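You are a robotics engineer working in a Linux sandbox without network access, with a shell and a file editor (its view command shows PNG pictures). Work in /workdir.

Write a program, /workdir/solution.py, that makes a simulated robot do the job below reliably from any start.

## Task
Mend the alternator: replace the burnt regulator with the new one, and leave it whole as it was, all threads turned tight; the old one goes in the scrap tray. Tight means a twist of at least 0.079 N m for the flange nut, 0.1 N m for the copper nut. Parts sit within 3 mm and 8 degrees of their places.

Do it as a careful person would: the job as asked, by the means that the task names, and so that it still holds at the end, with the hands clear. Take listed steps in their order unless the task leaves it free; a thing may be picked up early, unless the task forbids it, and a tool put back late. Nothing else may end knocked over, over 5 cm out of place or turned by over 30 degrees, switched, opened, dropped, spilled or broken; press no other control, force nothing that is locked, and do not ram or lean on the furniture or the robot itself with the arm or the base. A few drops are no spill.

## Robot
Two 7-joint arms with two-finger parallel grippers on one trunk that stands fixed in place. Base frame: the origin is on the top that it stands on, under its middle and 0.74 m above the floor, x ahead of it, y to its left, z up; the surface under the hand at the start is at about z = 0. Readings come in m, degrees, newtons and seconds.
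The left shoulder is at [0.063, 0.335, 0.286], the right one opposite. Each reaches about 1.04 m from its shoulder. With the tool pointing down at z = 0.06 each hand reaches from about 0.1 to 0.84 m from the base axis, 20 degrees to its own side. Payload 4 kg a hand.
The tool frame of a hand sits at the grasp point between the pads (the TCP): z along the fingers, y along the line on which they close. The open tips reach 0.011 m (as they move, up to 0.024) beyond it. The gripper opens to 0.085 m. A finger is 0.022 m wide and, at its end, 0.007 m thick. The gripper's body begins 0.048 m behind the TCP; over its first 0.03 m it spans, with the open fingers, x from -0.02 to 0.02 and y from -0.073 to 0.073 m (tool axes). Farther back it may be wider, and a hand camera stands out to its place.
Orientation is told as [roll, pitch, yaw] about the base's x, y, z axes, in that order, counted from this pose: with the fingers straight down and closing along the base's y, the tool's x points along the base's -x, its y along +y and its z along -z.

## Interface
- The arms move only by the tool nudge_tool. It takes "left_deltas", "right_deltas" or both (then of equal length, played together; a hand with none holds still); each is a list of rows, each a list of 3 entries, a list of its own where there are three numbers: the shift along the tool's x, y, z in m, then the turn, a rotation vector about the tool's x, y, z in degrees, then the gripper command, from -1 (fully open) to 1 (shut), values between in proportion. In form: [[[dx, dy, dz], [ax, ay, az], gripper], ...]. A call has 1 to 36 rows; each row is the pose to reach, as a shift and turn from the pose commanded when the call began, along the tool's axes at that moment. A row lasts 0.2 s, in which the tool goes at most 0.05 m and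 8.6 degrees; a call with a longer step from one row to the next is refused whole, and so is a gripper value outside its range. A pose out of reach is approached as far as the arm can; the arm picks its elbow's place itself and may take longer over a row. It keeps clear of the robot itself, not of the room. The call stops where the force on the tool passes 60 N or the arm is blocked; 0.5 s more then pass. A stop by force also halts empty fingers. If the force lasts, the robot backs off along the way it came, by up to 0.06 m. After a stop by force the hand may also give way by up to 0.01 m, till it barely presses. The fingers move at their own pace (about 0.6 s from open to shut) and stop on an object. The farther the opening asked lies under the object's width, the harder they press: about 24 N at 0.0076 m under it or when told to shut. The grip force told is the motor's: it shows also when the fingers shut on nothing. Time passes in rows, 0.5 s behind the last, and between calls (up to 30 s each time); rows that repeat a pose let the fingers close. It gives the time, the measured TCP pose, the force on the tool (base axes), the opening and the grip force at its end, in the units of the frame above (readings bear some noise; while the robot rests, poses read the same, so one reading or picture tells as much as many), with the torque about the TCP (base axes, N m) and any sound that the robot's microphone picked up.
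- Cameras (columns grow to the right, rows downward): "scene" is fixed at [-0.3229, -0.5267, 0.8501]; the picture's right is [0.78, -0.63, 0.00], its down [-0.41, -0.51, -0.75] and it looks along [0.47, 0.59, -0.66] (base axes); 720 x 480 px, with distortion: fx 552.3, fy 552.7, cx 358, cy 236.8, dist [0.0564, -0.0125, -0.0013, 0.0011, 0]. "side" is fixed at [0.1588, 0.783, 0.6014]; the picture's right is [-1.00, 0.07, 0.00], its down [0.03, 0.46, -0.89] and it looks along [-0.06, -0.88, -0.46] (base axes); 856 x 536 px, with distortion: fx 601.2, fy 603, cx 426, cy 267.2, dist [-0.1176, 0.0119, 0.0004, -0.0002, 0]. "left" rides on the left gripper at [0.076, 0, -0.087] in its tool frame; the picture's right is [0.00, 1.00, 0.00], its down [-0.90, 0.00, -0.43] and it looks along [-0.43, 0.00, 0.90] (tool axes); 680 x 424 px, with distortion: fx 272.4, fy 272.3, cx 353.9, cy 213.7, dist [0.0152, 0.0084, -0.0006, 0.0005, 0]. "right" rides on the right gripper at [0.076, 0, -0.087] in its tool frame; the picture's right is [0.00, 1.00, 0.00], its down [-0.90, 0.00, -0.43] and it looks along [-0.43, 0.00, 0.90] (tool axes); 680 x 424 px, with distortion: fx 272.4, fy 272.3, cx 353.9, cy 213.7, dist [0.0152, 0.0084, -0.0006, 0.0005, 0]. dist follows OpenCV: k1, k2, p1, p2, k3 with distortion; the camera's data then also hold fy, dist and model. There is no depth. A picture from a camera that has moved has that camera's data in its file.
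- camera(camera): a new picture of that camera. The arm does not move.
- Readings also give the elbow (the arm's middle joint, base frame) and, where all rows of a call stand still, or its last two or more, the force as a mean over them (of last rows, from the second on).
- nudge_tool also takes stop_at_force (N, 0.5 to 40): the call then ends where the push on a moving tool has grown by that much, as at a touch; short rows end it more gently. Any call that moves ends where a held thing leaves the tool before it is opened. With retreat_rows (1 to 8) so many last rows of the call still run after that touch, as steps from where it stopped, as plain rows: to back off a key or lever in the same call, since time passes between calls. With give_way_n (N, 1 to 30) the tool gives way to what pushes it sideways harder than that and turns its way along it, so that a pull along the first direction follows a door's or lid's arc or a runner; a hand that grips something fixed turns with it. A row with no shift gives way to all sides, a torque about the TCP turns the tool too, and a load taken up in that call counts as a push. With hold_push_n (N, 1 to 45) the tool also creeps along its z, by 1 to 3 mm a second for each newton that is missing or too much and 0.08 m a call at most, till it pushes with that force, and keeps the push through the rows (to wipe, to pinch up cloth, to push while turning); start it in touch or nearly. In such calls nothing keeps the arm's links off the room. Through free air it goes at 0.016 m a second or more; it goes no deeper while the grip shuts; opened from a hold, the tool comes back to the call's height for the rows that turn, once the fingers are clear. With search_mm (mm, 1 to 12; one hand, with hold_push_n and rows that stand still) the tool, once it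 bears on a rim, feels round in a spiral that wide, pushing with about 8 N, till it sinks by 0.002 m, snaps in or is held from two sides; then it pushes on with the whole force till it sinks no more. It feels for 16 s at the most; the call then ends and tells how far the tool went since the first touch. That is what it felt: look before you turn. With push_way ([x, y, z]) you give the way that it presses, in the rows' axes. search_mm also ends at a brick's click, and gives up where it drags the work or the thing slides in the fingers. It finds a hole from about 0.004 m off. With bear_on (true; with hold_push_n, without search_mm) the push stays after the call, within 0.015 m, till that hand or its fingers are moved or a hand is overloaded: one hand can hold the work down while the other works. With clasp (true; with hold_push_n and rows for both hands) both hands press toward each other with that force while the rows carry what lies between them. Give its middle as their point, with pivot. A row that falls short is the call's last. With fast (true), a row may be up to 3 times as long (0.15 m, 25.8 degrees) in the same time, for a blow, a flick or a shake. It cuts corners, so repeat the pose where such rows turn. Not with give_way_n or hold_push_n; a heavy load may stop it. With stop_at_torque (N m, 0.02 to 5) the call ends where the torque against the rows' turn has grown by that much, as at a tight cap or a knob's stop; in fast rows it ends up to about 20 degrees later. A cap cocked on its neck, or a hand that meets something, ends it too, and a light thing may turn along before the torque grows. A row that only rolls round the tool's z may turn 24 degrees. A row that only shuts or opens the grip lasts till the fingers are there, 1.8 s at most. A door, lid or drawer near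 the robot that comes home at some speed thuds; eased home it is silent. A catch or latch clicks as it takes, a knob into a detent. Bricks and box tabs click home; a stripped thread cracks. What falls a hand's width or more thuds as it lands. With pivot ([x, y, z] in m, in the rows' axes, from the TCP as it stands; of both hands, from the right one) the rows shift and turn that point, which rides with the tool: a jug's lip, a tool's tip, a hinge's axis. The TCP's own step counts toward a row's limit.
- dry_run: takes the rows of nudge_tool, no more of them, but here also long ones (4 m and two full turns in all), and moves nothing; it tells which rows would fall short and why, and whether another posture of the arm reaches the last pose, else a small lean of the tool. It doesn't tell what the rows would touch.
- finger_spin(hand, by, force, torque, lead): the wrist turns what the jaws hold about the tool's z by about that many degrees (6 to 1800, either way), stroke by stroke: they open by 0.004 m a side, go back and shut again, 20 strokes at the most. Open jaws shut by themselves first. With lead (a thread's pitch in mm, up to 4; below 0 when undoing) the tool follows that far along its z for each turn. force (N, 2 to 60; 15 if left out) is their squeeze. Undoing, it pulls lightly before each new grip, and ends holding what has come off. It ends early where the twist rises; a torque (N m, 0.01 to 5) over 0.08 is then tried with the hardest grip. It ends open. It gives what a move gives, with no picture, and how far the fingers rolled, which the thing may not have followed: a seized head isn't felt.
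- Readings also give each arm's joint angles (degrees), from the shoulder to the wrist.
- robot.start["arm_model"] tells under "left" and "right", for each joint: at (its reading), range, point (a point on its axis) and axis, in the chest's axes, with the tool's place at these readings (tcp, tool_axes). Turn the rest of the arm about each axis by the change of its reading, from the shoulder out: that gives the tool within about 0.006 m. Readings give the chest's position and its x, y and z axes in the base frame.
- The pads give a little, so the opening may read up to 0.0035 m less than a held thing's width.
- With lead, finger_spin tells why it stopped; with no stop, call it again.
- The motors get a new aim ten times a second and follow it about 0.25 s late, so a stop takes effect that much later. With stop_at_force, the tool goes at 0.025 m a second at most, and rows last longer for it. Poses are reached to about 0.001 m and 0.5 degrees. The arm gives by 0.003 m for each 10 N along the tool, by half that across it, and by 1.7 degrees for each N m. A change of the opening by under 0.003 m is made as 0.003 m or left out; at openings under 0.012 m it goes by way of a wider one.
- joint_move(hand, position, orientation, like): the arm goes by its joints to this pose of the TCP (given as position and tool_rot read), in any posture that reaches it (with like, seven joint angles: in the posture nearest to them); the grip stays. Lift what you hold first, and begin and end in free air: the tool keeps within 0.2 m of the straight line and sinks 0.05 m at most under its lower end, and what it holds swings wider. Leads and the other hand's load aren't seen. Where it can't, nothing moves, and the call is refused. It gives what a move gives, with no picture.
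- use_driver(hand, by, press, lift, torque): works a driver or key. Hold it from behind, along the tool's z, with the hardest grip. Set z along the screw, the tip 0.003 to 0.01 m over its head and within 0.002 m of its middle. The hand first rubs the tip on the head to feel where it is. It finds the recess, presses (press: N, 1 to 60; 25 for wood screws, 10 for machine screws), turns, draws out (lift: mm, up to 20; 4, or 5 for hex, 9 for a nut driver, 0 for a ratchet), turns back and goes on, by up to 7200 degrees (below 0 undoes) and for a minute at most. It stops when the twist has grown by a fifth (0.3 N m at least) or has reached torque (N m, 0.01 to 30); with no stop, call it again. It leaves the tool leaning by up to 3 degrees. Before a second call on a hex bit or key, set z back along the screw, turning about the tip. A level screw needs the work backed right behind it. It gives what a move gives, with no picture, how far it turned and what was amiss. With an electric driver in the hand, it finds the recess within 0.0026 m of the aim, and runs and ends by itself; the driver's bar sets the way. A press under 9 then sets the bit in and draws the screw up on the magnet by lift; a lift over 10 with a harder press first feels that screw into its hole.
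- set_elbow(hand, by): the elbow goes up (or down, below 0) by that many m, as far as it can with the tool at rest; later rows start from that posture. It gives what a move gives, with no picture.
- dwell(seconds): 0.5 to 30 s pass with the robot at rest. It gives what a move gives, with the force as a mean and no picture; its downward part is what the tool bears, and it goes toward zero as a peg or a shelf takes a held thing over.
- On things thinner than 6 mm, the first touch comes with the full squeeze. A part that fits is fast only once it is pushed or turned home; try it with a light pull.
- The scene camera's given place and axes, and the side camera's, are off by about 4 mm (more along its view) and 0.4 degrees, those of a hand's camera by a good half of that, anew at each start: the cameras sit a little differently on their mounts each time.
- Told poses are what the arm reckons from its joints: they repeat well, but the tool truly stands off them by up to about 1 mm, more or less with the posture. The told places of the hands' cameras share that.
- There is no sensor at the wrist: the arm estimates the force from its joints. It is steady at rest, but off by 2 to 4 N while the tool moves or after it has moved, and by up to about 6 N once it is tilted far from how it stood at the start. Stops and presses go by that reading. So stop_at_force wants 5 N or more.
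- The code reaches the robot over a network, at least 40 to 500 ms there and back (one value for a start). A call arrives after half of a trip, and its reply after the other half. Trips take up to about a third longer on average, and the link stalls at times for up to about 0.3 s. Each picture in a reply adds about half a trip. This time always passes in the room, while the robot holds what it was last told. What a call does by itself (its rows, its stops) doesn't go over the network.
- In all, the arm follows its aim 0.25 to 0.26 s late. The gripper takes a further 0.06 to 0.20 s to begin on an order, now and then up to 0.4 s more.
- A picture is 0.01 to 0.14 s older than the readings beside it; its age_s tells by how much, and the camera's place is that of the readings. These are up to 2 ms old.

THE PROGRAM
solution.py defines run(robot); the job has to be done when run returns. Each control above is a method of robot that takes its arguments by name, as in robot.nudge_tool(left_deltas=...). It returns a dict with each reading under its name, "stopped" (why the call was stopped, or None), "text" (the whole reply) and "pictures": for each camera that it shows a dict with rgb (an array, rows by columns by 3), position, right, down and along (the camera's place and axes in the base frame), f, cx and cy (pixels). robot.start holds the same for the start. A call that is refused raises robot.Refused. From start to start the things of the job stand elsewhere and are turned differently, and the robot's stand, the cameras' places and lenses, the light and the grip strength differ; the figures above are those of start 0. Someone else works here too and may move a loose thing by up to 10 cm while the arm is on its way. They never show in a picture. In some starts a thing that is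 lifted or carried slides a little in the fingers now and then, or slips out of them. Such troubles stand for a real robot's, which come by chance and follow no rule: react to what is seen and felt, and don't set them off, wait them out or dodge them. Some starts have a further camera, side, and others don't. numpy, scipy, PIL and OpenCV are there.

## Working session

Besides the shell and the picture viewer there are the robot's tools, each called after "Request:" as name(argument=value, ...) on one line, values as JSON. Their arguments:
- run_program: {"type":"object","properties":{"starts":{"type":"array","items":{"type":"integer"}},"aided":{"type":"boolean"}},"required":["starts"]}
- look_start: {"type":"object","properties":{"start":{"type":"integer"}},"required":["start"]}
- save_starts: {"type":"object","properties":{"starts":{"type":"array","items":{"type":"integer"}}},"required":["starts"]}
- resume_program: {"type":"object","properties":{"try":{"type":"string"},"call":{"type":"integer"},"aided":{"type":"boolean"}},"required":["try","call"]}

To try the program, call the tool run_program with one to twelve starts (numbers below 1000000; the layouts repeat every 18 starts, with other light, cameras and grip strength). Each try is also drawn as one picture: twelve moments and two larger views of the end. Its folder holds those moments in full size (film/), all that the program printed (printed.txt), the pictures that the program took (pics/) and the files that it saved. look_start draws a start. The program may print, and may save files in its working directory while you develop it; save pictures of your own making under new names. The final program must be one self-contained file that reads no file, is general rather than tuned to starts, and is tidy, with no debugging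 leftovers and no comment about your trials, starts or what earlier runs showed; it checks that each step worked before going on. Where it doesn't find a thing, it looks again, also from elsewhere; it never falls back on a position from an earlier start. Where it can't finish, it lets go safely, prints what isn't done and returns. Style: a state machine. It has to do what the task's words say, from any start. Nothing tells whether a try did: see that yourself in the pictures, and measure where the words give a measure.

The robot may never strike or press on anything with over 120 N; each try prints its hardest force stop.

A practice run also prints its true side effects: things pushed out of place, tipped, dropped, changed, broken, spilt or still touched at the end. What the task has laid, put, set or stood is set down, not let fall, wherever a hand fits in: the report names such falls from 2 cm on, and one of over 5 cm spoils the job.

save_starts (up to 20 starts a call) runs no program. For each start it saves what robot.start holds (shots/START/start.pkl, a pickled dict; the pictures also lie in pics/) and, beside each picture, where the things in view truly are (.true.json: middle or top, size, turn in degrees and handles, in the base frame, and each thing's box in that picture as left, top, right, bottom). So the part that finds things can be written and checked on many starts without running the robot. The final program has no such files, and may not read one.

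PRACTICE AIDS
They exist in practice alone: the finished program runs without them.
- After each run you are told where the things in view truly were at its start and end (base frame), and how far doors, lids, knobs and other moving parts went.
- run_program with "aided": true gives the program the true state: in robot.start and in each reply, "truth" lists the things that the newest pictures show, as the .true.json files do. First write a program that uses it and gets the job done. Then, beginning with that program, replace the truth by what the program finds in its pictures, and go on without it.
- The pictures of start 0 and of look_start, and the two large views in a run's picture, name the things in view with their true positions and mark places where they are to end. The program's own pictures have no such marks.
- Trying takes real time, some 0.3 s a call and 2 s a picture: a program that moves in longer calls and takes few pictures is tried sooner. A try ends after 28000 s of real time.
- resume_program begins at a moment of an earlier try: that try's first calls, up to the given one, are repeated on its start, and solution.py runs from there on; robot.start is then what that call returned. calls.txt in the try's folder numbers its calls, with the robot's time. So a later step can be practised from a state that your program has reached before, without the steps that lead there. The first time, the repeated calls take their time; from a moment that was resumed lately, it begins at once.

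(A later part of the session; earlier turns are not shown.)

```bash
cd /workdir && ls && ls dev runs && cat dev/lib1.py && cat dev/e7.py
```

```text
dev
pics
runs
shots
solution.py
start0
tmp
dev:
ba1.py
e1.py
e2.py
e3.py
e4.py
e5.py
e6.py
e7.py
edge0.py
lib0.py
lib1.py
m1.py
mk.sh
mont.py
vis0.py

runs:
002_start0
003_start0
004_start0
005_start0
006_start0
007_start0
008_start0
008_start1
008_start14
008_start16
008_start2
008_start7
import math, json, time
import numpy as np, cv2
from scipy.spatial.transform import Rotation as Rot
LOG=open('log.txt','w')
def log(*a): print(*a,file=LOG,flush=True)
R0 = np.diag([-1.0, 1.0, -1.0])
def wrap(a): return (a+180)%360-180
def rot_of(rpy): return Rot.from_euler('xyz', rpy, degrees=True).as_matrix() @ R0
def rpy_of(R): return Rot.from_matrix(R @ R0).as_euler('xyz', degrees=True)
def rv(v): return Rot.from_rotvec(v,degrees=True).as_matrix()
def down(yaw, pitch=0.0, roll=0.0): return rot_of([roll, pitch, yaw])
def split(R):
    z=R[:,2]; ax=np.cross([0,0,-1],z); s=np.linalg.norm(ax)
    lean=ax/s*math.degrees(math.atan2(s,-z[2])) if s>1e-9 else np.zeros(3)
    M=rv(-lean)@R@R0
    return math.degrees(math.atan2(M[1,0],M[0,0])),lean
def grip(w): return float(np.clip(1 - 2*w/0.085, -1, 1))
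def tr(r, name, k=0):
    ts = [t for t in r.get('truth', []) if t['name'] == name]
    return ts[k] if len(ts) > k else None
def ptr(r, *names):
    for t in r.get('truth', []):
        if not names or t['name'] in names: log('    TRUTH', t['name'], t.get('centre', t.get('top')), t.get('yaw'), t.get('tilt'), t.get('foot_top_z'))
def note(r):
    log('    TEXT', [l for l in r['text'].split('\n') if not l.startswith(('left_','right_','chest','clock')) and 'joints allow' not in l])
class Arm:
    def __init__(s, robot, hand, g=None):
        s.robot, s.hand = robot, hand; s.sign=1 if hand=='left' else -1
        s.base=np.array([0.06,0.33*s.sign]); s.sync(robot.start)
        s.g = g if g is not None else (1.0 if robot.start[hand+'_grasp_force']>5 else grip(robot.start[hand+'_width']))
    def sync(s, r):
        s.r = r; s.p = s.pos(); s.R = rot_of(r[s.hand+'_tool_rot'])
    def pos(s): return np.array(s.r[s.hand+'_position'], float)
    def az(s,p,R):
        w=p-0.31*R[:,2]; return math.degrees(math.atan2(w[1]-s.base[1],w[0]-s.base[0]))
    def play(s,poses,gs,free=True,**kw):
        while poses:
            part,poses=poses[:36],poses[36:]; g,gs=gs[:36],gs[36:]
            rows=[[list(map(float,s.R.T@(p-s.p))),list(map(float,Rot.from_matrix(s.R.T@R).as_rotvec(degrees=True))),float(x)] for (p,R),x in zip(part,g)]
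            r=s.robot.nudge_tool(**{s.hand+'_deltas':rows},**kw); s.r=r; s.g=g[-1]
            err=s.pos()-part[-1][0]
            if r['stopped'] or np.linalg.norm(err)>0.008: s.sync(r); note(r); return r
            s.p,s.R=part[-1]
            if free: s.p=s.p+0.4*err; s.R=s.R@rv(0.4*Rot.from_matrix(s.R.T@rot_of(r[s.hand+'_tool_rot'])).as_rotvec(degrees=True))
        return r
    def move(s,p=None,R=None,g=None,step=0.045,hold=1,free=True,**kw):
        p=s.p if p is None else np.asarray(p,float); R=s.R if R is None else R; g=s.g if g is None else g
        y0,l0=split(s.R); y1,l1=split(R); a0,a1=s.az(s.p,s.R),s.az(p,R)
        q=-s.sign*s.r[s.hand+'_joint angles'][6]
        w0=q+wrap(y0-a0-180-q); w1=wrap(y1-a1-180); dy=w1-w0+a1-a0
        if abs(wrap(y1-y0))<3 and np.linalg.norm((p-s.p)[:2])<0.02: dy=wrap(y1-y0)
        n=max(1,math.ceil(np.linalg.norm(p-s.p)/step),math.ceil(math.hypot(dy,np.linalg.norm(l1-l0))/8.2))
        poses=[(s.p+(p-s.p)*t,rv(l0+(l1-l0)*t)@down(y0+dy*t)) for t in (np.arange(n)+1)/n]; poses+=[poses[-1]]*hold
        return s.play(poses,[g]*len(poses),free,**kw)
    def seq(s,steps,**kw):
        poses=[];gs=[];z0=a0=0
        for z,a,g in steps:
            n=max(1,math.ceil(abs(a-a0)/23.9))
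            for t in (np.arange(n)+1)/n: poses.append((s.p+s.R[:,2]*(z0+(z-z0)*t),s.R@rv([0,0,a0+(a-a0)*t]))); gs.append(g)
            z0,a0=z,a
        return s.play(poses,gs,False,**kw)
    def jaws(s,g): return s.play([(s.p,s.R)],[g],False)
    def snap(s,tag=''):
        r=s.robot.camera(camera=s.hand); s.brief(tag); return r
    def brief(s, tag=''):
        r=s.r; h=s.hand
        log(f"[{r['clock']:.0f}] {tag} p={r[h+'_position']} e={np.round((s.pos()-s.p)*1e3,1)} rot={r[h+'_tool_rot']} F={r[h+'_contact_force']} Tz={r[h+'_torque'][2]} w={r[h+'_width']} gf={r[h+'_grasp_force']} q7={r[h+'_joint angles'][6]} {r['stopped'] or ''}")

def run(robot):
    L = Arm(robot,'left'); Rr = Arm(robot,'right')
    C=np.array([0.1497,0.0702,0])
    Rr.move([0.30,-0.55,0.42])
    # guard
    L.move(C+[0.002,0,0.21],down(180),g=grip(0.04)); L.move(C+[0.002,0,0.169],step=0.01); L.jaws(1); L.snap('guard shut')
    L.move(C+[0.002,0,0.25],step=0.015); L.snap('guard held')
    L.move([0.25,-0.3,0.3]); L.move([0.25,-0.3,0.3],down(90)); L.move([0.29,-0.28,0.06]); L.move([0.29,-0.28,0.0345],step=0.005,hold=2,free=False); L.snap('guard set')
    L.jaws(grip(0.04)); L.move([0.29,-0.28,0.07],step=0.01); L.snap('guard left'); ptr(L.r,'slip ring guard')
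    L.move([0.29,-0.28,0.10]); L.move([0.29,-0.28,0.10],down(0)); L.snap('guard v'); 
    L.move([0.29,-0.28,0.3])
    # burnt regulator
    G=C+[-0.047,0,0]
    L.move(G+[0,0,0.25],down(180),g=grip(0.058)); L.move(G+[0,0,0.19]); L.snap('over burnt'); L.move(G+[0,0,0.159],step=0.005,stop_at_force=8); L.snap('at burnt'); L.jaws(1); L.snap('burnt shut')
    for z in (0.162,0.168,0.18,0.205):
        L.move(G+[0,0,z],step=0.003,hold=2,free=False); L.brief('lift'); ptr(L.r,'burnt regulator')
    L.snap('held'); L.move(G+[0,0,0.26]); L.snap('held')
    L.move([0.144,-0.165,0.26]); L.move([0.144,-0.165,0.05]); L.move([0.144,-0.165,0.029],step=0.004,hold=2,free=False); L.snap('in tray'); L.jaws(grip(0.058)); L.move([0.144,-0.165,0.12]); L.snap('tray'); ptr(L.r,'burnt regulator')
    L.move([0.144,-0.165,0.26]); L.move(C+[0,0,0.26],down(90)); L.move(C+[0,0,0.215]); L.snap('bare'); L.move(C+[-0.03,0,0.215],down(180)); L.snap('bare'); L.move(C+[0,0,0.26])
    # new regulator
    a=math.radians(38-90); P=np.array([0.009,-0.135,0])+0.014*np.array([math.cos(a),math.sin(a),0])
    L.move([0.13,-0.15,0.26]); L.move([0.1,-0.15,0.2],down(90)); L.move([0.05,-0.15,0.09],down(90)); L.snap('new'); L.move([0.05,-0.14,0.09],down(180)); L.snap('new')
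    L.move([0.1,-0.15,0.2],down(180)); L.move([0.1,-0.15,0.2],down(-52)); L.brief('turned')
    L.move(P+[0,0,0.2]); L.brief('above');  L.move(P+[0,0,0.07],stop_at_force=10); L.snap('new'); L.move(P+[0,0,0.025],step=0.01,stop_at_force=8); L.snap('at new'); L.jaws(1); L.snap('new shut')
    L.move(P+[0,0,0.1],step=0.02); L.snap('new held'); ptr(L.r,'new regulator')
    L.move([0.1,-0.15,0.26]); L.move(G+[0,0,0.26],down(180)); L.move(G+[0,0,0.204]); L.snap('over studs'); ptr(L.r,'new regulator')
```

```bash
cd /workdir && cat dev/vis0.py dev/edge0.py dev/m1.py dev/mont.py
```

```text
import json,glob,math,numpy as np,cv2
from scipy.spatial.transform import Rotation as Rot
from scipy.optimize import least_squares
def load(f):
    d=json.load(open(f[:-4]+'.json')); d['rgb']=cv2.imread(f)[:,:,::-1].copy(); d['file']=f
    return d
def camRT(d,corr=None):
    R=np.array([d['right'],d['down'],d['along']],float).T
    u,_,v=np.linalg.svd(R); R=u@v; p=np.array(d['position'],float)
    if corr is not None:
        p=p+R@corr[:3]; R=R@Rot.from_rotvec(corr[3:6]).as_matrix()
    return R,p
def proj(d,P,corr=None):
    R,p=camRT(d,corr); q=(np.atleast_2d(P)-p)@R
    x,y=q[:,0]/q[:,2],q[:,1]/q[:,2]; k1,k2,p1,p2,k3=d['dist']; r2=x*x+y*y
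    s=1+r2*(k1+r2*(k2+r2*k3))
    return np.stack([d['f']*(x*s+2*p1*x*y+p2*(r2+2*x*x))+d['cx'],d['fy']*(y*s+p1*(r2+2*y*y)+2*p2*x*y)+d['cy']],1)
def rays(d,uv,corr=None):
    K=np.array([[d['f'],0,d['cx']],[0,d['fy'],d['cy']],[0,0,1]])
    n=cv2.undistortPoints(np.asarray(uv,float).reshape(-1,1,2),K,np.array(d['dist'],float)).reshape(-1,2)
    R,p=camRT(d,corr); return p,np.c_[n,np.ones(len(n))]@R.T
def onz(d,uv,z,corr=None):
    p,v=rays(d,uv,corr); return p+v*((z-p[2])/v[:,2])[:,None]
def tri(obs,corr=None):
    A=np.zeros((3,3));b=np.zeros(3)
    for d,uv in obs:
        p,v=rays(d,[uv],corr); v=v[0]/np.linalg.norm(v[0]); M=np.eye(3)-np.outer(v,v); A+=M;b+=M@p
    return np.linalg.solve(A,b)
def ortho(d,c,half,z,res,corr=None):
    n=int(round(2*half/res)); g=(np.arange(n)-(n-1)/2)*res
    X,Y=np.meshgrid(c[0]-g,c[1]-g,indexing='ij')
    uv=proj(d,np.c_[X.ravel(),Y.ravel(),np.full(X.size,z)],corr).astype(np.float32).reshape(n,n,2)
    return cv2.remap(d['rgb'],uv[...,0],uv[...,1],cv2.INTER_CUBIC)
exec(open('/workdir/dev/vis0.py').read())
from scipy.ndimage import map_coordinates
np.set_printoptions(precision=2,suppress=True,linewidth=150)
# solids (mm): ('c',x,y,r,z0,z1) or ('p',[(x,y)..] ccw,z0,z1)
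def box(x0,x1,y0,y1,z0,z1): return ('p',[(x0,y0),(x1,y0),(x1,y1),(x0,y1)],z0,z1)
def cyl(x,y,r,z0,z1): return ('c',x,y,r,z0,z1)
def hidden(solids,P,eye,eps=0.25):
    D=eye-P; hid=np.zeros(len(P),bool)
    for s in solids:
        lo=np.zeros(len(P)); hi=np.ones(len(P))
        def clip(a,b):  # a+b t<0
            nonlocal lo,hi
            with np.errstate(divide='ignore',invalid='ignore'): t=-a/b
            hi=np.where(b>0,np.minimum(hi,t),hi); lo=np.where(b<0,np.maximum(lo,t),lo); hi=np.where((b==0)&(a>=0),-1,hi)
        clip(P[:,2]-s[-1]+eps,D[:,2]); clip(s[-2]-eps-P[:,2],-D[:,2])
        if s[0]=='c':
            q=P[:,:2]-s[1:3]; a=(D[:,:2]**2).sum(1)+1e-9; b=(q*D[:,:2]).sum(1); c=(q*q).sum(1)-(s[3]-eps)**2
            dd=b*b-a*c; sq=np.sqrt(np.maximum(dd,0)); lo=np.maximum(lo,(-b-sq)/a); hi=np.where(dd>0,np.minimum(hi,(-b+sq)/a),-1)
        else:
            v=np.array(s[1],float)
            for a,b in zip(v,np.roll(v,-1,0)):
                n=np.array([b[1]-a[1],a[0]-b[0]]); n/=np.linalg.norm(n); clip((P[:,:2]-a)@n+eps,D[:,:2]@n)
        hid|=hi>lo
    return hid
def samples(solids,eye,counts=None,step=1.5):
    P=[];T=[];C=[];it=iter(counts) if counts else None
    def cnt(L):
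        n=next(it) if it else max(1,int(L/step)); C.append(n); return (np.arange(n)+.5)/n
    def seg(a,b):
        a=np.array(a,float);b=np.array(b,float); t=cnt(np.linalg.norm(b-a)); P.append(a+t[:,None]*(b-a)); T.append(np.tile((b-a)/np.linalg.norm(b-a),(len(t),1)))
    for s in solids:
        if s[0]=='c':
            _,x,y,r,z0,z1=s
            for z in (z0,z1):
                t=cnt(2*np.pi*r)*2*np.pi; P.append(np.c_[x+r*np.cos(t),y+r*np.sin(t),0*t+z]); T.append(np.c_[-np.sin(t),np.cos(t),0*t])
            d=math.hypot(eye[0]-x,eye[1]-y); a=math.atan2(eye[1]-y,eye[0]-x); h=math.acos(min(1,r/d))
            for b in (a+h,a-h): seg((x+r*math.cos(b),y+r*math.sin(b),z0),(x+r*math.cos(b),y+r*math.sin(b),z1))
        else:
            _,v,z0,z1=s
            for a,b in zip(v,v[1:]+v[:1]):
                seg((*a,z0),(*b,z0)); seg((*a,z1),(*b,z1)); seg((*a,z0),(*a,z1))
    return np.vstack(P),np.vstack(T),C
def pose(x,y,yaw,z=0): return Rot.from_euler('z',yaw,degrees=True).as_matrix(),np.array([x,y,z],float)
def fingermask(d):
    m=np.zeros(d['rgb'].shape[:2],np.uint8); cv2.fillPoly(m,[np.array(p) for p in ([(228,252),(266,252),(270,300),(245,424),(0,424),(0,380),(90,335),(170,330)],[(442,252),(480,252),(535,330),(610,335),(680,380),(680,424),(470,424),(440,300)])],1); m[390:]=1; return m
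def find(d,uv,nrm,rng):
    im=d.setdefault('f32',cv2.GaussianBlur(np.sqrt(d['rgb'].astype(np.float32))*16,(0,0),0.6))
    s=np.arange(-rng-1,rng+1.01,0.25); tg=np.c_[-nrm[:,1],nrm[:,0]]
    pr=0
    for o in (-1,0,1):
        q=(uv[:,None]+s[None,:,None]*nrm[:,None]+o*tg[:,None]).astype(np.float32); pr=pr+cv2.remap(im,q[...,0],q[...,1],cv2.INTER_CUBIC)/3
    g=np.linalg.norm(pr[:,4:]-pr[:,:-4],axis=2); s=s[2:-2]
    k=(g*np.exp(-0.5*(s/rng)**2))[:,1:-1].argmax(1)+1; i=np.arange(len(k))
    for _ in range(4): k=np.clip(k+(g[i,np.minimum(k+1,len(s)-1)]>g[i,k]).astype(int)-(g[i,k-1]>g[i,k]),1,len(s)-2)
    a,b,c=g[i,k-1],g[i,k],g[i,k+1]; ok=(b>=a)&(b>=c)&(b>5)
    return s[k]+0.25*np.clip(0.5*(a-c)/(a-2*b+c-1e-6),-1,1),np.where(ok,np.minimum(b,30)/30,0)
def fit(V,model,par,free,corr,rngs=(5,3,2,1.5),occl=lambda p:[]):
    par=dict(par)
    for rng in rngs:
        ob=[]
        for d in V:
            S,(R,t)=model(par); eye=((camRT(d,corr)[1]*1e3)-t)@R
            P,T,C=samples(S,eye); uv=proj(d,(P@R.T+t)/1e3,corr); u2=proj(d,((P+T*.5)@R.T+t)/1e3,corr)-uv
            L=np.linalg.norm(u2,axis=1); nrm=np.c_[u2[:,1],-u2[:,0]]/(L[:,None]+1e-9); h,w=d['rgb'].shape[:2]
            ok=~hidden(S+occl(par),P,eye)&(uv[:,0]>6)&(uv[:,0]<w-7)&(uv[:,1]>6)&(uv[:,1]<h-7)&(L>.1)
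            ok[ok]=fingermask(d)[uv[ok,1].astype(int),uv[ok,0].astype(int)]==0
            if ok.sum()<3: continue
            o,wt=find(d,uv[ok],nrm[ok],rng); ob.append((d,C,ok,uv[ok]+o[:,None]*nrm[ok],nrm[ok],wt))
        x0=np.array([par[k] for k in free],float)
        def res(x):
            p=dict(par,**dict(zip(free,x))); S,(R,t)=model(p); out=[(x-x0)*0.3]
            for d,C,ok,tg,n,wt in ob:
                eye=((camRT(d,corr)[1]*1e3)-t)@R; P=samples(S,eye,C)[0][ok]
                out.append(((proj(d,(P@R.T+t)/1e3,corr)-tg)*n).sum(1)*wt)
            return np.concatenate(out)
        if free:
            r=least_squares(res,x0,loss='cauchy',f_scale=max(.3,rng/5),max_nfev=6); par.update(zip(free,map(float,r.x)))
    return par
def draw(V,model,par,corr,out,half=70,sc=4,cols=3,centre=None):
    ims=[]
    for d in V:
        S,(R,t)=model(par); eye=((camRT(d,corr)[1]*1e3)-t)@R; P,T,C=samples(S,eye,step=1.0)
        P=P[~hidden(S,P,eye)]; uv=proj(d,(P@R.T+t)/1e3,corr); c=np.round((uv.min(0)+uv.max(0))/2)
        M=np.array([[sc,0,sc*(half-c[0])],[0,sc,sc*(half-c[1])]],float)
        im=cv2.warpAffine((255*(d['rgb'][...,::-1]/255.)**.7).astype(np.uint8),M,(2*half*sc,2*half*sc),flags=cv2.INTER_CUBIC)
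        for u in uv@M[:,:2].T+M[:,2]: cv2.circle(im,(int(round(u[0])),int(round(u[1]))),1,(0,255,0),-1)
        ims.append(im)
    while len(ims)%cols: ims.append(ims[0]*0)
    cv2.imwrite(out,np.vstack([np.hstack(ims[i:i+cols]) for i in range(0,len(ims),cols)]))
def show(p): print({k:round(v,2) for k,v in p.items()})
exec(open('/workdir/dev/edge0.py').read())
corr=np.load('tmp/corr0.npy')
V=[load(f'runs/007_start0/pics/{k}_left.png') for k in (166,170,174,178,182,187,191)]
def model(p):
    g=type('P',(),p)
    S=[box(g.bx0,g.bx1,-g.by,g.by,134,g.bz),box(g.cx0,g.bx0+1,-g.cy,g.cy,g.cz0,g.cz),box(g.bx1-1,g.hx,-g.hy,g.hy,g.hz0,g.hz),
       box(g.sx-g.aw,g.sx+g.aw,-g.sy,g.sy,134,g.az),cyl(0,0,g.shr,134,g.shz),cyl(0,0,g.hubr,g.topz,134),
       cyl(g.px,g.py,g.colr,139,g.colz),cyl(g.px,g.py,g.pr,g.colz,g.pz)]
    for s in (-1,1): S+=[cyl(g.sx,s*g.sy,g.tr,134,g.tz),cyl(g.sx,s*g.sy,g.sr,g.tz,g.sz)]
    for k in range(-3,4): S.append(box(g.fx0,g.fx1,k*g.fp-g.fw,k*g.fp+g.fw,g.bz,g.fz))
    for a in (-71.5,-42.9,-14.3,14.3,71.5): S.append(cyl(39*math.cos(math.radians(a)),39*math.sin(math.radians(a)),g.dr,139.5,g.dz))
    return S,pose(g.x,g.y,g.yaw)
par=dict(x=150,y=70.1,yaw=0,bx0=-44,bx1=-18,by=20,bz=148,cx0=-56,cy=10,cz0=135,cz=145,hx=-9,hy=6,hz0=136,hz=149,sx=-26,sy=40,aw=4.5,az=140,shr=6.5,shz=152,hubr=13,topz=130,px=35,py=30,colr=7,colz=158,pr=4,pz=187,tr=6.5,tz=158,sr=3,sz=173,fx0=-42,fx1=-20,fp=5.5,fw=.7,fz=153,dr=5,dz=141)
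par=fit(V,model,par,list(par),corr,rngs=(4,3,2,1.5)); show(par)
draw(V[:6],model,par,corr,'tmp/a.png',half=90,sc=3)
import sys,cv2,numpy as np
# usage: mont.py out cols scale [crop=x0,y0,x1,y1] [rot] files...
out,cols,scale=sys.argv[1],int(sys.argv[2]),float(sys.argv[3])
fs=sys.argv[4:]; crop=None; rot=False; gam=1.0
while fs and (fs[0].startswith('crop=') or fs[0]=='rot' or fs[0].startswith('gam=')):
    if fs[0]=='rot': rot=True
    elif fs[0].startswith('gam='): gam=float(fs[0][4:])
    else: crop=list(map(int,fs[0][5:].split(',')))
    fs=fs[1:]
ims=[]
for f in fs:
    im=cv2.imread(f)
    if crop: im=im[crop[1]:crop[3],crop[0]:crop[2]]
    if rot: im=im[::-1,::-1]
    if gam!=1: im=(255*(im/255.)**gam).astype(np.uint8)
    im=cv2.resize(im,None,fx=scale,fy=scale,interpolation=cv2.INTER_CUBIC if scale>1 else cv2.INTER_AREA)
    p=f.split('/')
    cv2.putText(im,(p[-3][:14]+' ' if len(p)>2 else '')+p[-1][:-4],(3,14),0,0.45,(0,255,255),1)
    ims.append(im)
h=max(i.shape[0] for i in ims); w=max(i.shape[1] for i in ims)
rows=(len(ims)+cols-1)//cols
M=np.zeros((rows*h,cols*w,3),np.uint8)
for k,i in enumerate(ims): M[k//cols*h:k//cols*h+i.shape[0],k%cols*w:k%cols*w+i.shape[1]]=i
cv2.imwrite(out,M)
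```

Request:
resume_program(try="006_start0", call=105, aided=true)

```text
start 0: the program ran to its end; ended at 568 s after 69 calls; force stops 0; side effects: al regulator is still touched; picture: runs/009_start0/film.png
truly, at the start (base frame, m): new regulator middle [0.009, -0.135, 0.012], turned 38.0 degrees; slip ring guard middle [0.148, 0.07, 0.146], turned -90.0 degrees; alternator cover middle [0.15, 0.07, 0.153], turned -90.0 degrees; insulating bush middle [0.185, 0.1, 0.167], turned -90.0 degrees; flange nut middle [0.124, 0.11, 0.165], turned -90.0 degrees; flange nut middle [0.124, 0.03, 0.165], turned -90.0 degrees; copper nut middle [0.185, 0.1, 0.177], turned -90.0 degrees; burnt regulator middle [0.117, 0.07, 0.146], turned -90.0 degrees; scrap top [0.154, -0.165, 0.004], turned -100.0 degrees; alternator leaflet middle [0.423, 0.047, 0.133], turned -106.0 degrees; bearing cap middle [0.385, -0.26, 0.01], turned -92.0 degrees
truly, at the end (base frame, m): new regulator middle [0.117, 0.07, 0.192], turned -90.0 degrees; slip ring guard middle [0.29, -0.276, 0.012], turned 180.0 degrees; alternator cover middle [0.421, 0.37, 0.024], turned -90.0 degrees; insulating bush middle [0.31, 0.25, 0.006], turned -90.0 degrees; flange nut middle [0.321, 0.29, 0.004], turned -119.0 degrees; flange nut middle [0.28, 0.16, 0.004], turned 60.0 degrees; copper nut middle [0.3, 0.2, 0.005], turned -120.0 degrees; burnt regulator middle [0.159, -0.166, 0.016], turned -90.0 degrees; scrap top [0.154, -0.165, 0.004], turned -100.0 degrees; scrap tray middle [0.154, -0.165, 0.015], turned -100.0 degrees; alternator leaflet middle [0.423, 0.047, 0.133], turned -106.0 degrees; clear lid middle [0.19, -0.495, 0.032], turned -90.0 degrees; fuse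 board leaflet middle [0.424, -0.75, 0.133], turned -90.0 degrees
```

View /workdir/start0/pics/000_scene.png

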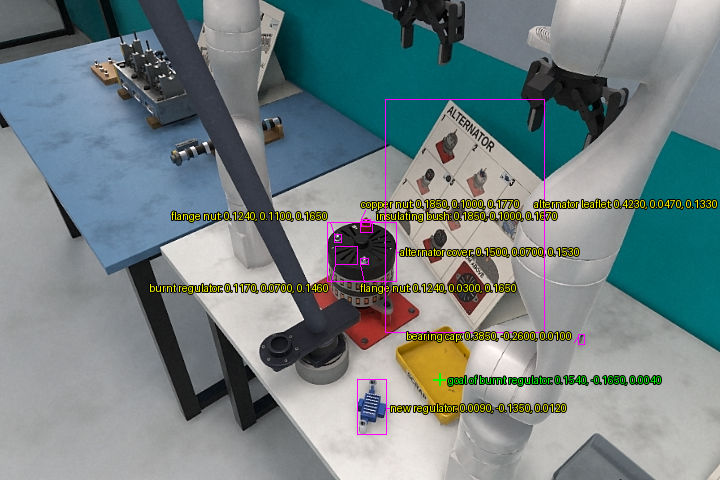

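```bash
cd /workdir && cut -c1-230 runs/009_start0/log.txt; ls runs/009_start0/pics | grep png | tr '\n' ' '; tail -3 runs/009_start0/calls.txt | cut -c1-200
```

```text
[450] guard shut p=[0.152, 0.0708, 0.1694] e=[0.1 0.4 0.3] rot=[0.0, 0.1, 180.0] F=[1.6, -0.6, -1.0] Tz=0.01 w=0.0247 gf=24.4 q7=-48.4 
[453] guard held p=[0.1515, 0.0699, 0.2508] e=[-0.1 -0.2  0.5] rot=[0.0, 0.1, 180.0] F=[-1.1, -1.5, -2.4] Tz=0.0 w=0.0247 gf=23.6 q7=-77.8 
[465] guard set p=[0.2899, -0.2803, 0.0356] e=[-0.1 -0.3  1.1] rot=[0.1, 0.1, 90.2] F=[0.2, 0.5, 1.8] Tz=0.04 w=0.0247 gf=23.7 q7=42.6 
[469] guard left p=[0.2905, -0.2798, 0.0693] e=[ 0.3  0.1 -0.4] rot=[0.1, 0.1, 89.8] F=[-0.9, -2.0, -0.3] Tz=-0.02 w=0.0401 gf=0.0 q7=42.0 
    TRUTH slip ring guard [0.29, -0.276, 0.012] 180.0 0 [0.0, 0.023]
[474] guard v p=[0.2898, -0.2798, 0.1004] e=[-0.1  0.1  0.2] rot=[0.1, 0.0, -0.1] F=[0.3, -1.9, -0.4] Tz=-0.14 w=0.0401 gf=0.1 q7=124.9 
[483] over burnt p=[0.1025, 0.0704, 0.1901] e=[-0.1  0.1  0.1] rot=[0.1, -0.2, 180.0] F=[0.1, 0.1, 0.2] Tz=-0.03 w=0.0581 gf=0.0 q7=-40.2 
[486] at burnt p=[0.1023, 0.0704, 0.1589] e=[-0.2  0.1 -0.1] rot=[0.2, -0.2, 179.9] F=[1.0, -1.4, 0.4] Tz=0.0 w=0.0581 gf=0.2 q7=-36.5 
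[488] burnt shut p=[0.1022, 0.0702, 0.1591] e=[-0.3 -0.1  0.1] rot=[-0.2, 0.1, 179.9] F=[-0.1, -1.6, 0.5] Tz=-0.06 w=0.0439 gf=24.1 q7=-36.9 
[490] lift p=[0.1026, 0.07, 0.1617] e=[-0.1 -0.2 -0.3] rot=[-0.2, 0.1, 179.9] F=[-0.3, -0.5, -0.3] Tz=-0.03 w=0.0439 gf=23.5 q7=-37.2 
    TRUTH burnt regulator [0.118, 0.07, 0.148] -90.0 0 [0.136, 0.16]
[492] lift p=[0.1027, 0.0702, 0.1682] e=[0.  0.  0.2] rot=[-0.2, 0.1, 179.9] F=[-1.0, -1.4, 0.3] Tz=0.0 w=0.0439 gf=23.5 q7=-38.2 
    TRUTH burnt regulator [0.118, 0.07, 0.155] -90.0 0 [0.143, 0.167]
[494] lift p=[0.1025, 0.0702, 0.1799] e=[-0.2  0.  -0.1] rot=[-0.2, 0.1, 179.9] F=[0.7, -0.8, -3.4] Tz=-0.05 w=0.0439 gf=23.9 q7=-39.7 
    TRUTH burnt regulator [0.118, 0.07, 0.167] -90.0 0 [0.155, 0.179]
[497] lift p=[0.1024, 0.0696, 0.2052] e=[-0.3 -0.6  0.2] rot=[-0.2, 0.1, 179.9] F=[0.0, -0.4, -2.6] Tz=-0.09 w=0.0439 gf=23.5 q7=-42.0 
    TRUTH burnt regulator [0.117, 0.07, 0.192] -90.0 0 [0.18, 0.204]
[497] held p=[0.1024, 0.0696, 0.2052] e=[-0.3 -0.6  0.2] rot=[-0.2, 0.1, 179.9] F=[0.0, -0.4, -2.6] Tz=-0.09 w=0.0439 gf=23.5 q7=-42.0 
[499] held p=[0.1019, 0.0699, 0.2609] e=[-0.5 -0.2  0.5] rot=[-0.2, 0.0, 179.9] F=[0.7, -2.4, -0.7] Tz=0.11 w=0.0439 gf=23.5 q7=-40.8 
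[506] in tray p=[0.1443, -0.1653, 0.0296] e=[ 0.3 -0.3  0.6] rot=[-0.2, 0.1, 179.9] F=[-0.3, -1.3, -1.5] Tz=0.01 w=0.0439 gf=23.4 q7=-47.1 
[510] tray p=[0.1435, -0.1651, 0.1205] e=[-0.3 -0.1  0.3] rot=[-0.2, 0.1, 179.9] F=[1.8, -0.4, -0.2] Tz=0.03 w=0.0581 gf=0.1 q7=-52.1 
    TRUTH burnt regulator [0.159, -0.166, 0.016] -90.0 0 [0.004, 0.028]
[516] bare p=[0.1495, 0.0706, 0.2146] e=[-0.1  0.2 -0.2] rot=[-0.1, 0.0, 90.3] F=[-0.4, -0.6, -1.8] Tz=-0.01 w=0.0581 gf=0.0 q7=21.1 
[520] bare p=[0.1189, 0.0704, 0.2149] e=[-0.5  0.1 -0.1] rot=[0.2, -0.1, -179.9] F=[0.3, 0.9, 0.4] Tz=-0.05 w=0.0581 gf=0.1 q7=-76.0 
[529] new p=[0.0495, -0.1494, 0.0899] e=[-0.3  0.4 -0.1] rot=[-0.1, 0.0, 89.9] F=[0.4, -1.3, 0.6] Tz=0.08 w=0.0581 gf=0.0 q7=4.4 
[533] new p=[0.0502, -0.1398, 0.0899] e=[ 0.1  0.1 -0.1] rot=[0.1, -0.1, -179.9] F=[0.5, -0.9, -0.1] Tz=0.0 w=0.0581 gf=0.1 q7=-67.9 
[542] turned p=[0.0998, -0.1506, 0.2002] e=[-0.1 -0.4  0.1] rot=[0.0, 0.0, -51.9] F=[-0.8, -0.9, 0.5] Tz=-0.02 w=0.0581 gf=0.0 q7=136.6 
[543] above p=[0.0172, -0.1461, 0.1997] e=[-0.3 -0.  -0.2] rot=[0.0, -0.1, -51.9] F=[-0.3, -0.5, -2.0] Tz=-0.07 w=0.0581 gf=0.1 q7=125.8 
[549] new p=[0.0175, -0.1453, 0.0699] e=[-0.1  0.4 -0.1] rot=[0.0, 0.0, -51.9] F=[0.1, -0.9, -0.1] Tz=0.0 w=0.0581 gf=0.1 q7=122.3 
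[552] at new p=[0.0177, -0.1459, 0.025] e=[0.  0.1 0. ] rot=[0.0, 0.0, -51.9] F=[-0.1, -1.3, -0.2] Tz=0.04 w=0.0581 gf=0.1 q7=120.4 
[555] new shut p=[0.0178, -0.146, 0.0252] e=[ 0.1 -0.   0.2] rot=[0.0, -0.1, -51.9] F=[-0.1, -1.6, 0.0] Tz=0.04 w=0.0439 gf=23.5 q7=120.4 
[557] new held p=[0.0174, -0.1464, 0.1002] e=[-0.1 -0.2  0.1] rot=[0.0, -0.1, -51.9] F=[1.0, -2.0, -2.1] Tz=0.01 w=0.0439 gf=23.7 q7=123.2 
    TRUTH new regulator [0.008, -0.135, 0.087] 38.0 0 [0.075, 0.099]
[568] over studs p=[0.1029, 0.0706, 0.2044] e=[0.1 0.2 0.2] rot=[-0.3, -0.1, 179.7] F=[0.1, -1.9, -1.8] Tz=-0.01 w=0.0439 gf=23.1 q7=-79.8 
    TRUTH new regulator [0.117, 0.07, 0.191] -90.0 0 [0.179, 0.204]
140_left.png 146_left.png 148_left.png 154_left.png 157_left.png 160_left.png 165_left.png 167_left.png 169_left.png 174_left.png 176_left.png 180_left.png 184_left.png 188_left.png 190_left.png 195_left.png 197_left.png 203_left.png 205_left.png 207_left.png 209_left.png 213_left.png 172 566.4 s nudge_tool
173 567.8 s nudge_tool
174 568.1 s camera
```

View /workdir/runs/009_start0/film.png

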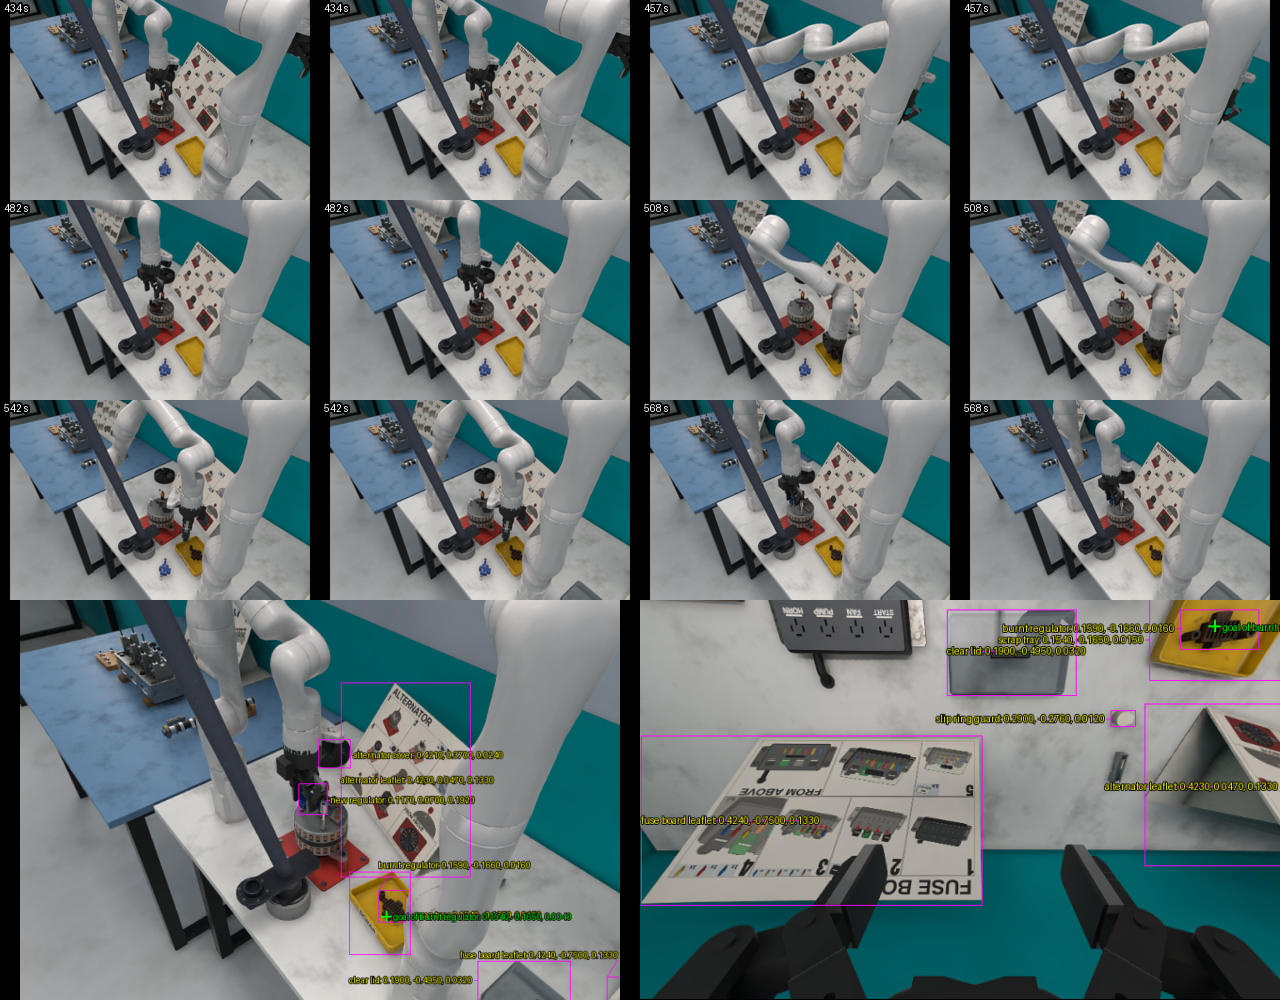

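```bash
cd /workdir && P=runs/009_start0/pics; python3 dev/mont.py tmp/a.png 3 1.4 crop=190,90,520,380 gam=0.8 $P/{140,146,154,157,160,167,176,180,188,190,195,197}_left.png && python3 dev/mont.py tmp/b.png 2 2 crop=190,110,520,380 gam=0.8 $P/{203,205,209,213}_left.png
```

```text
(no output)
```

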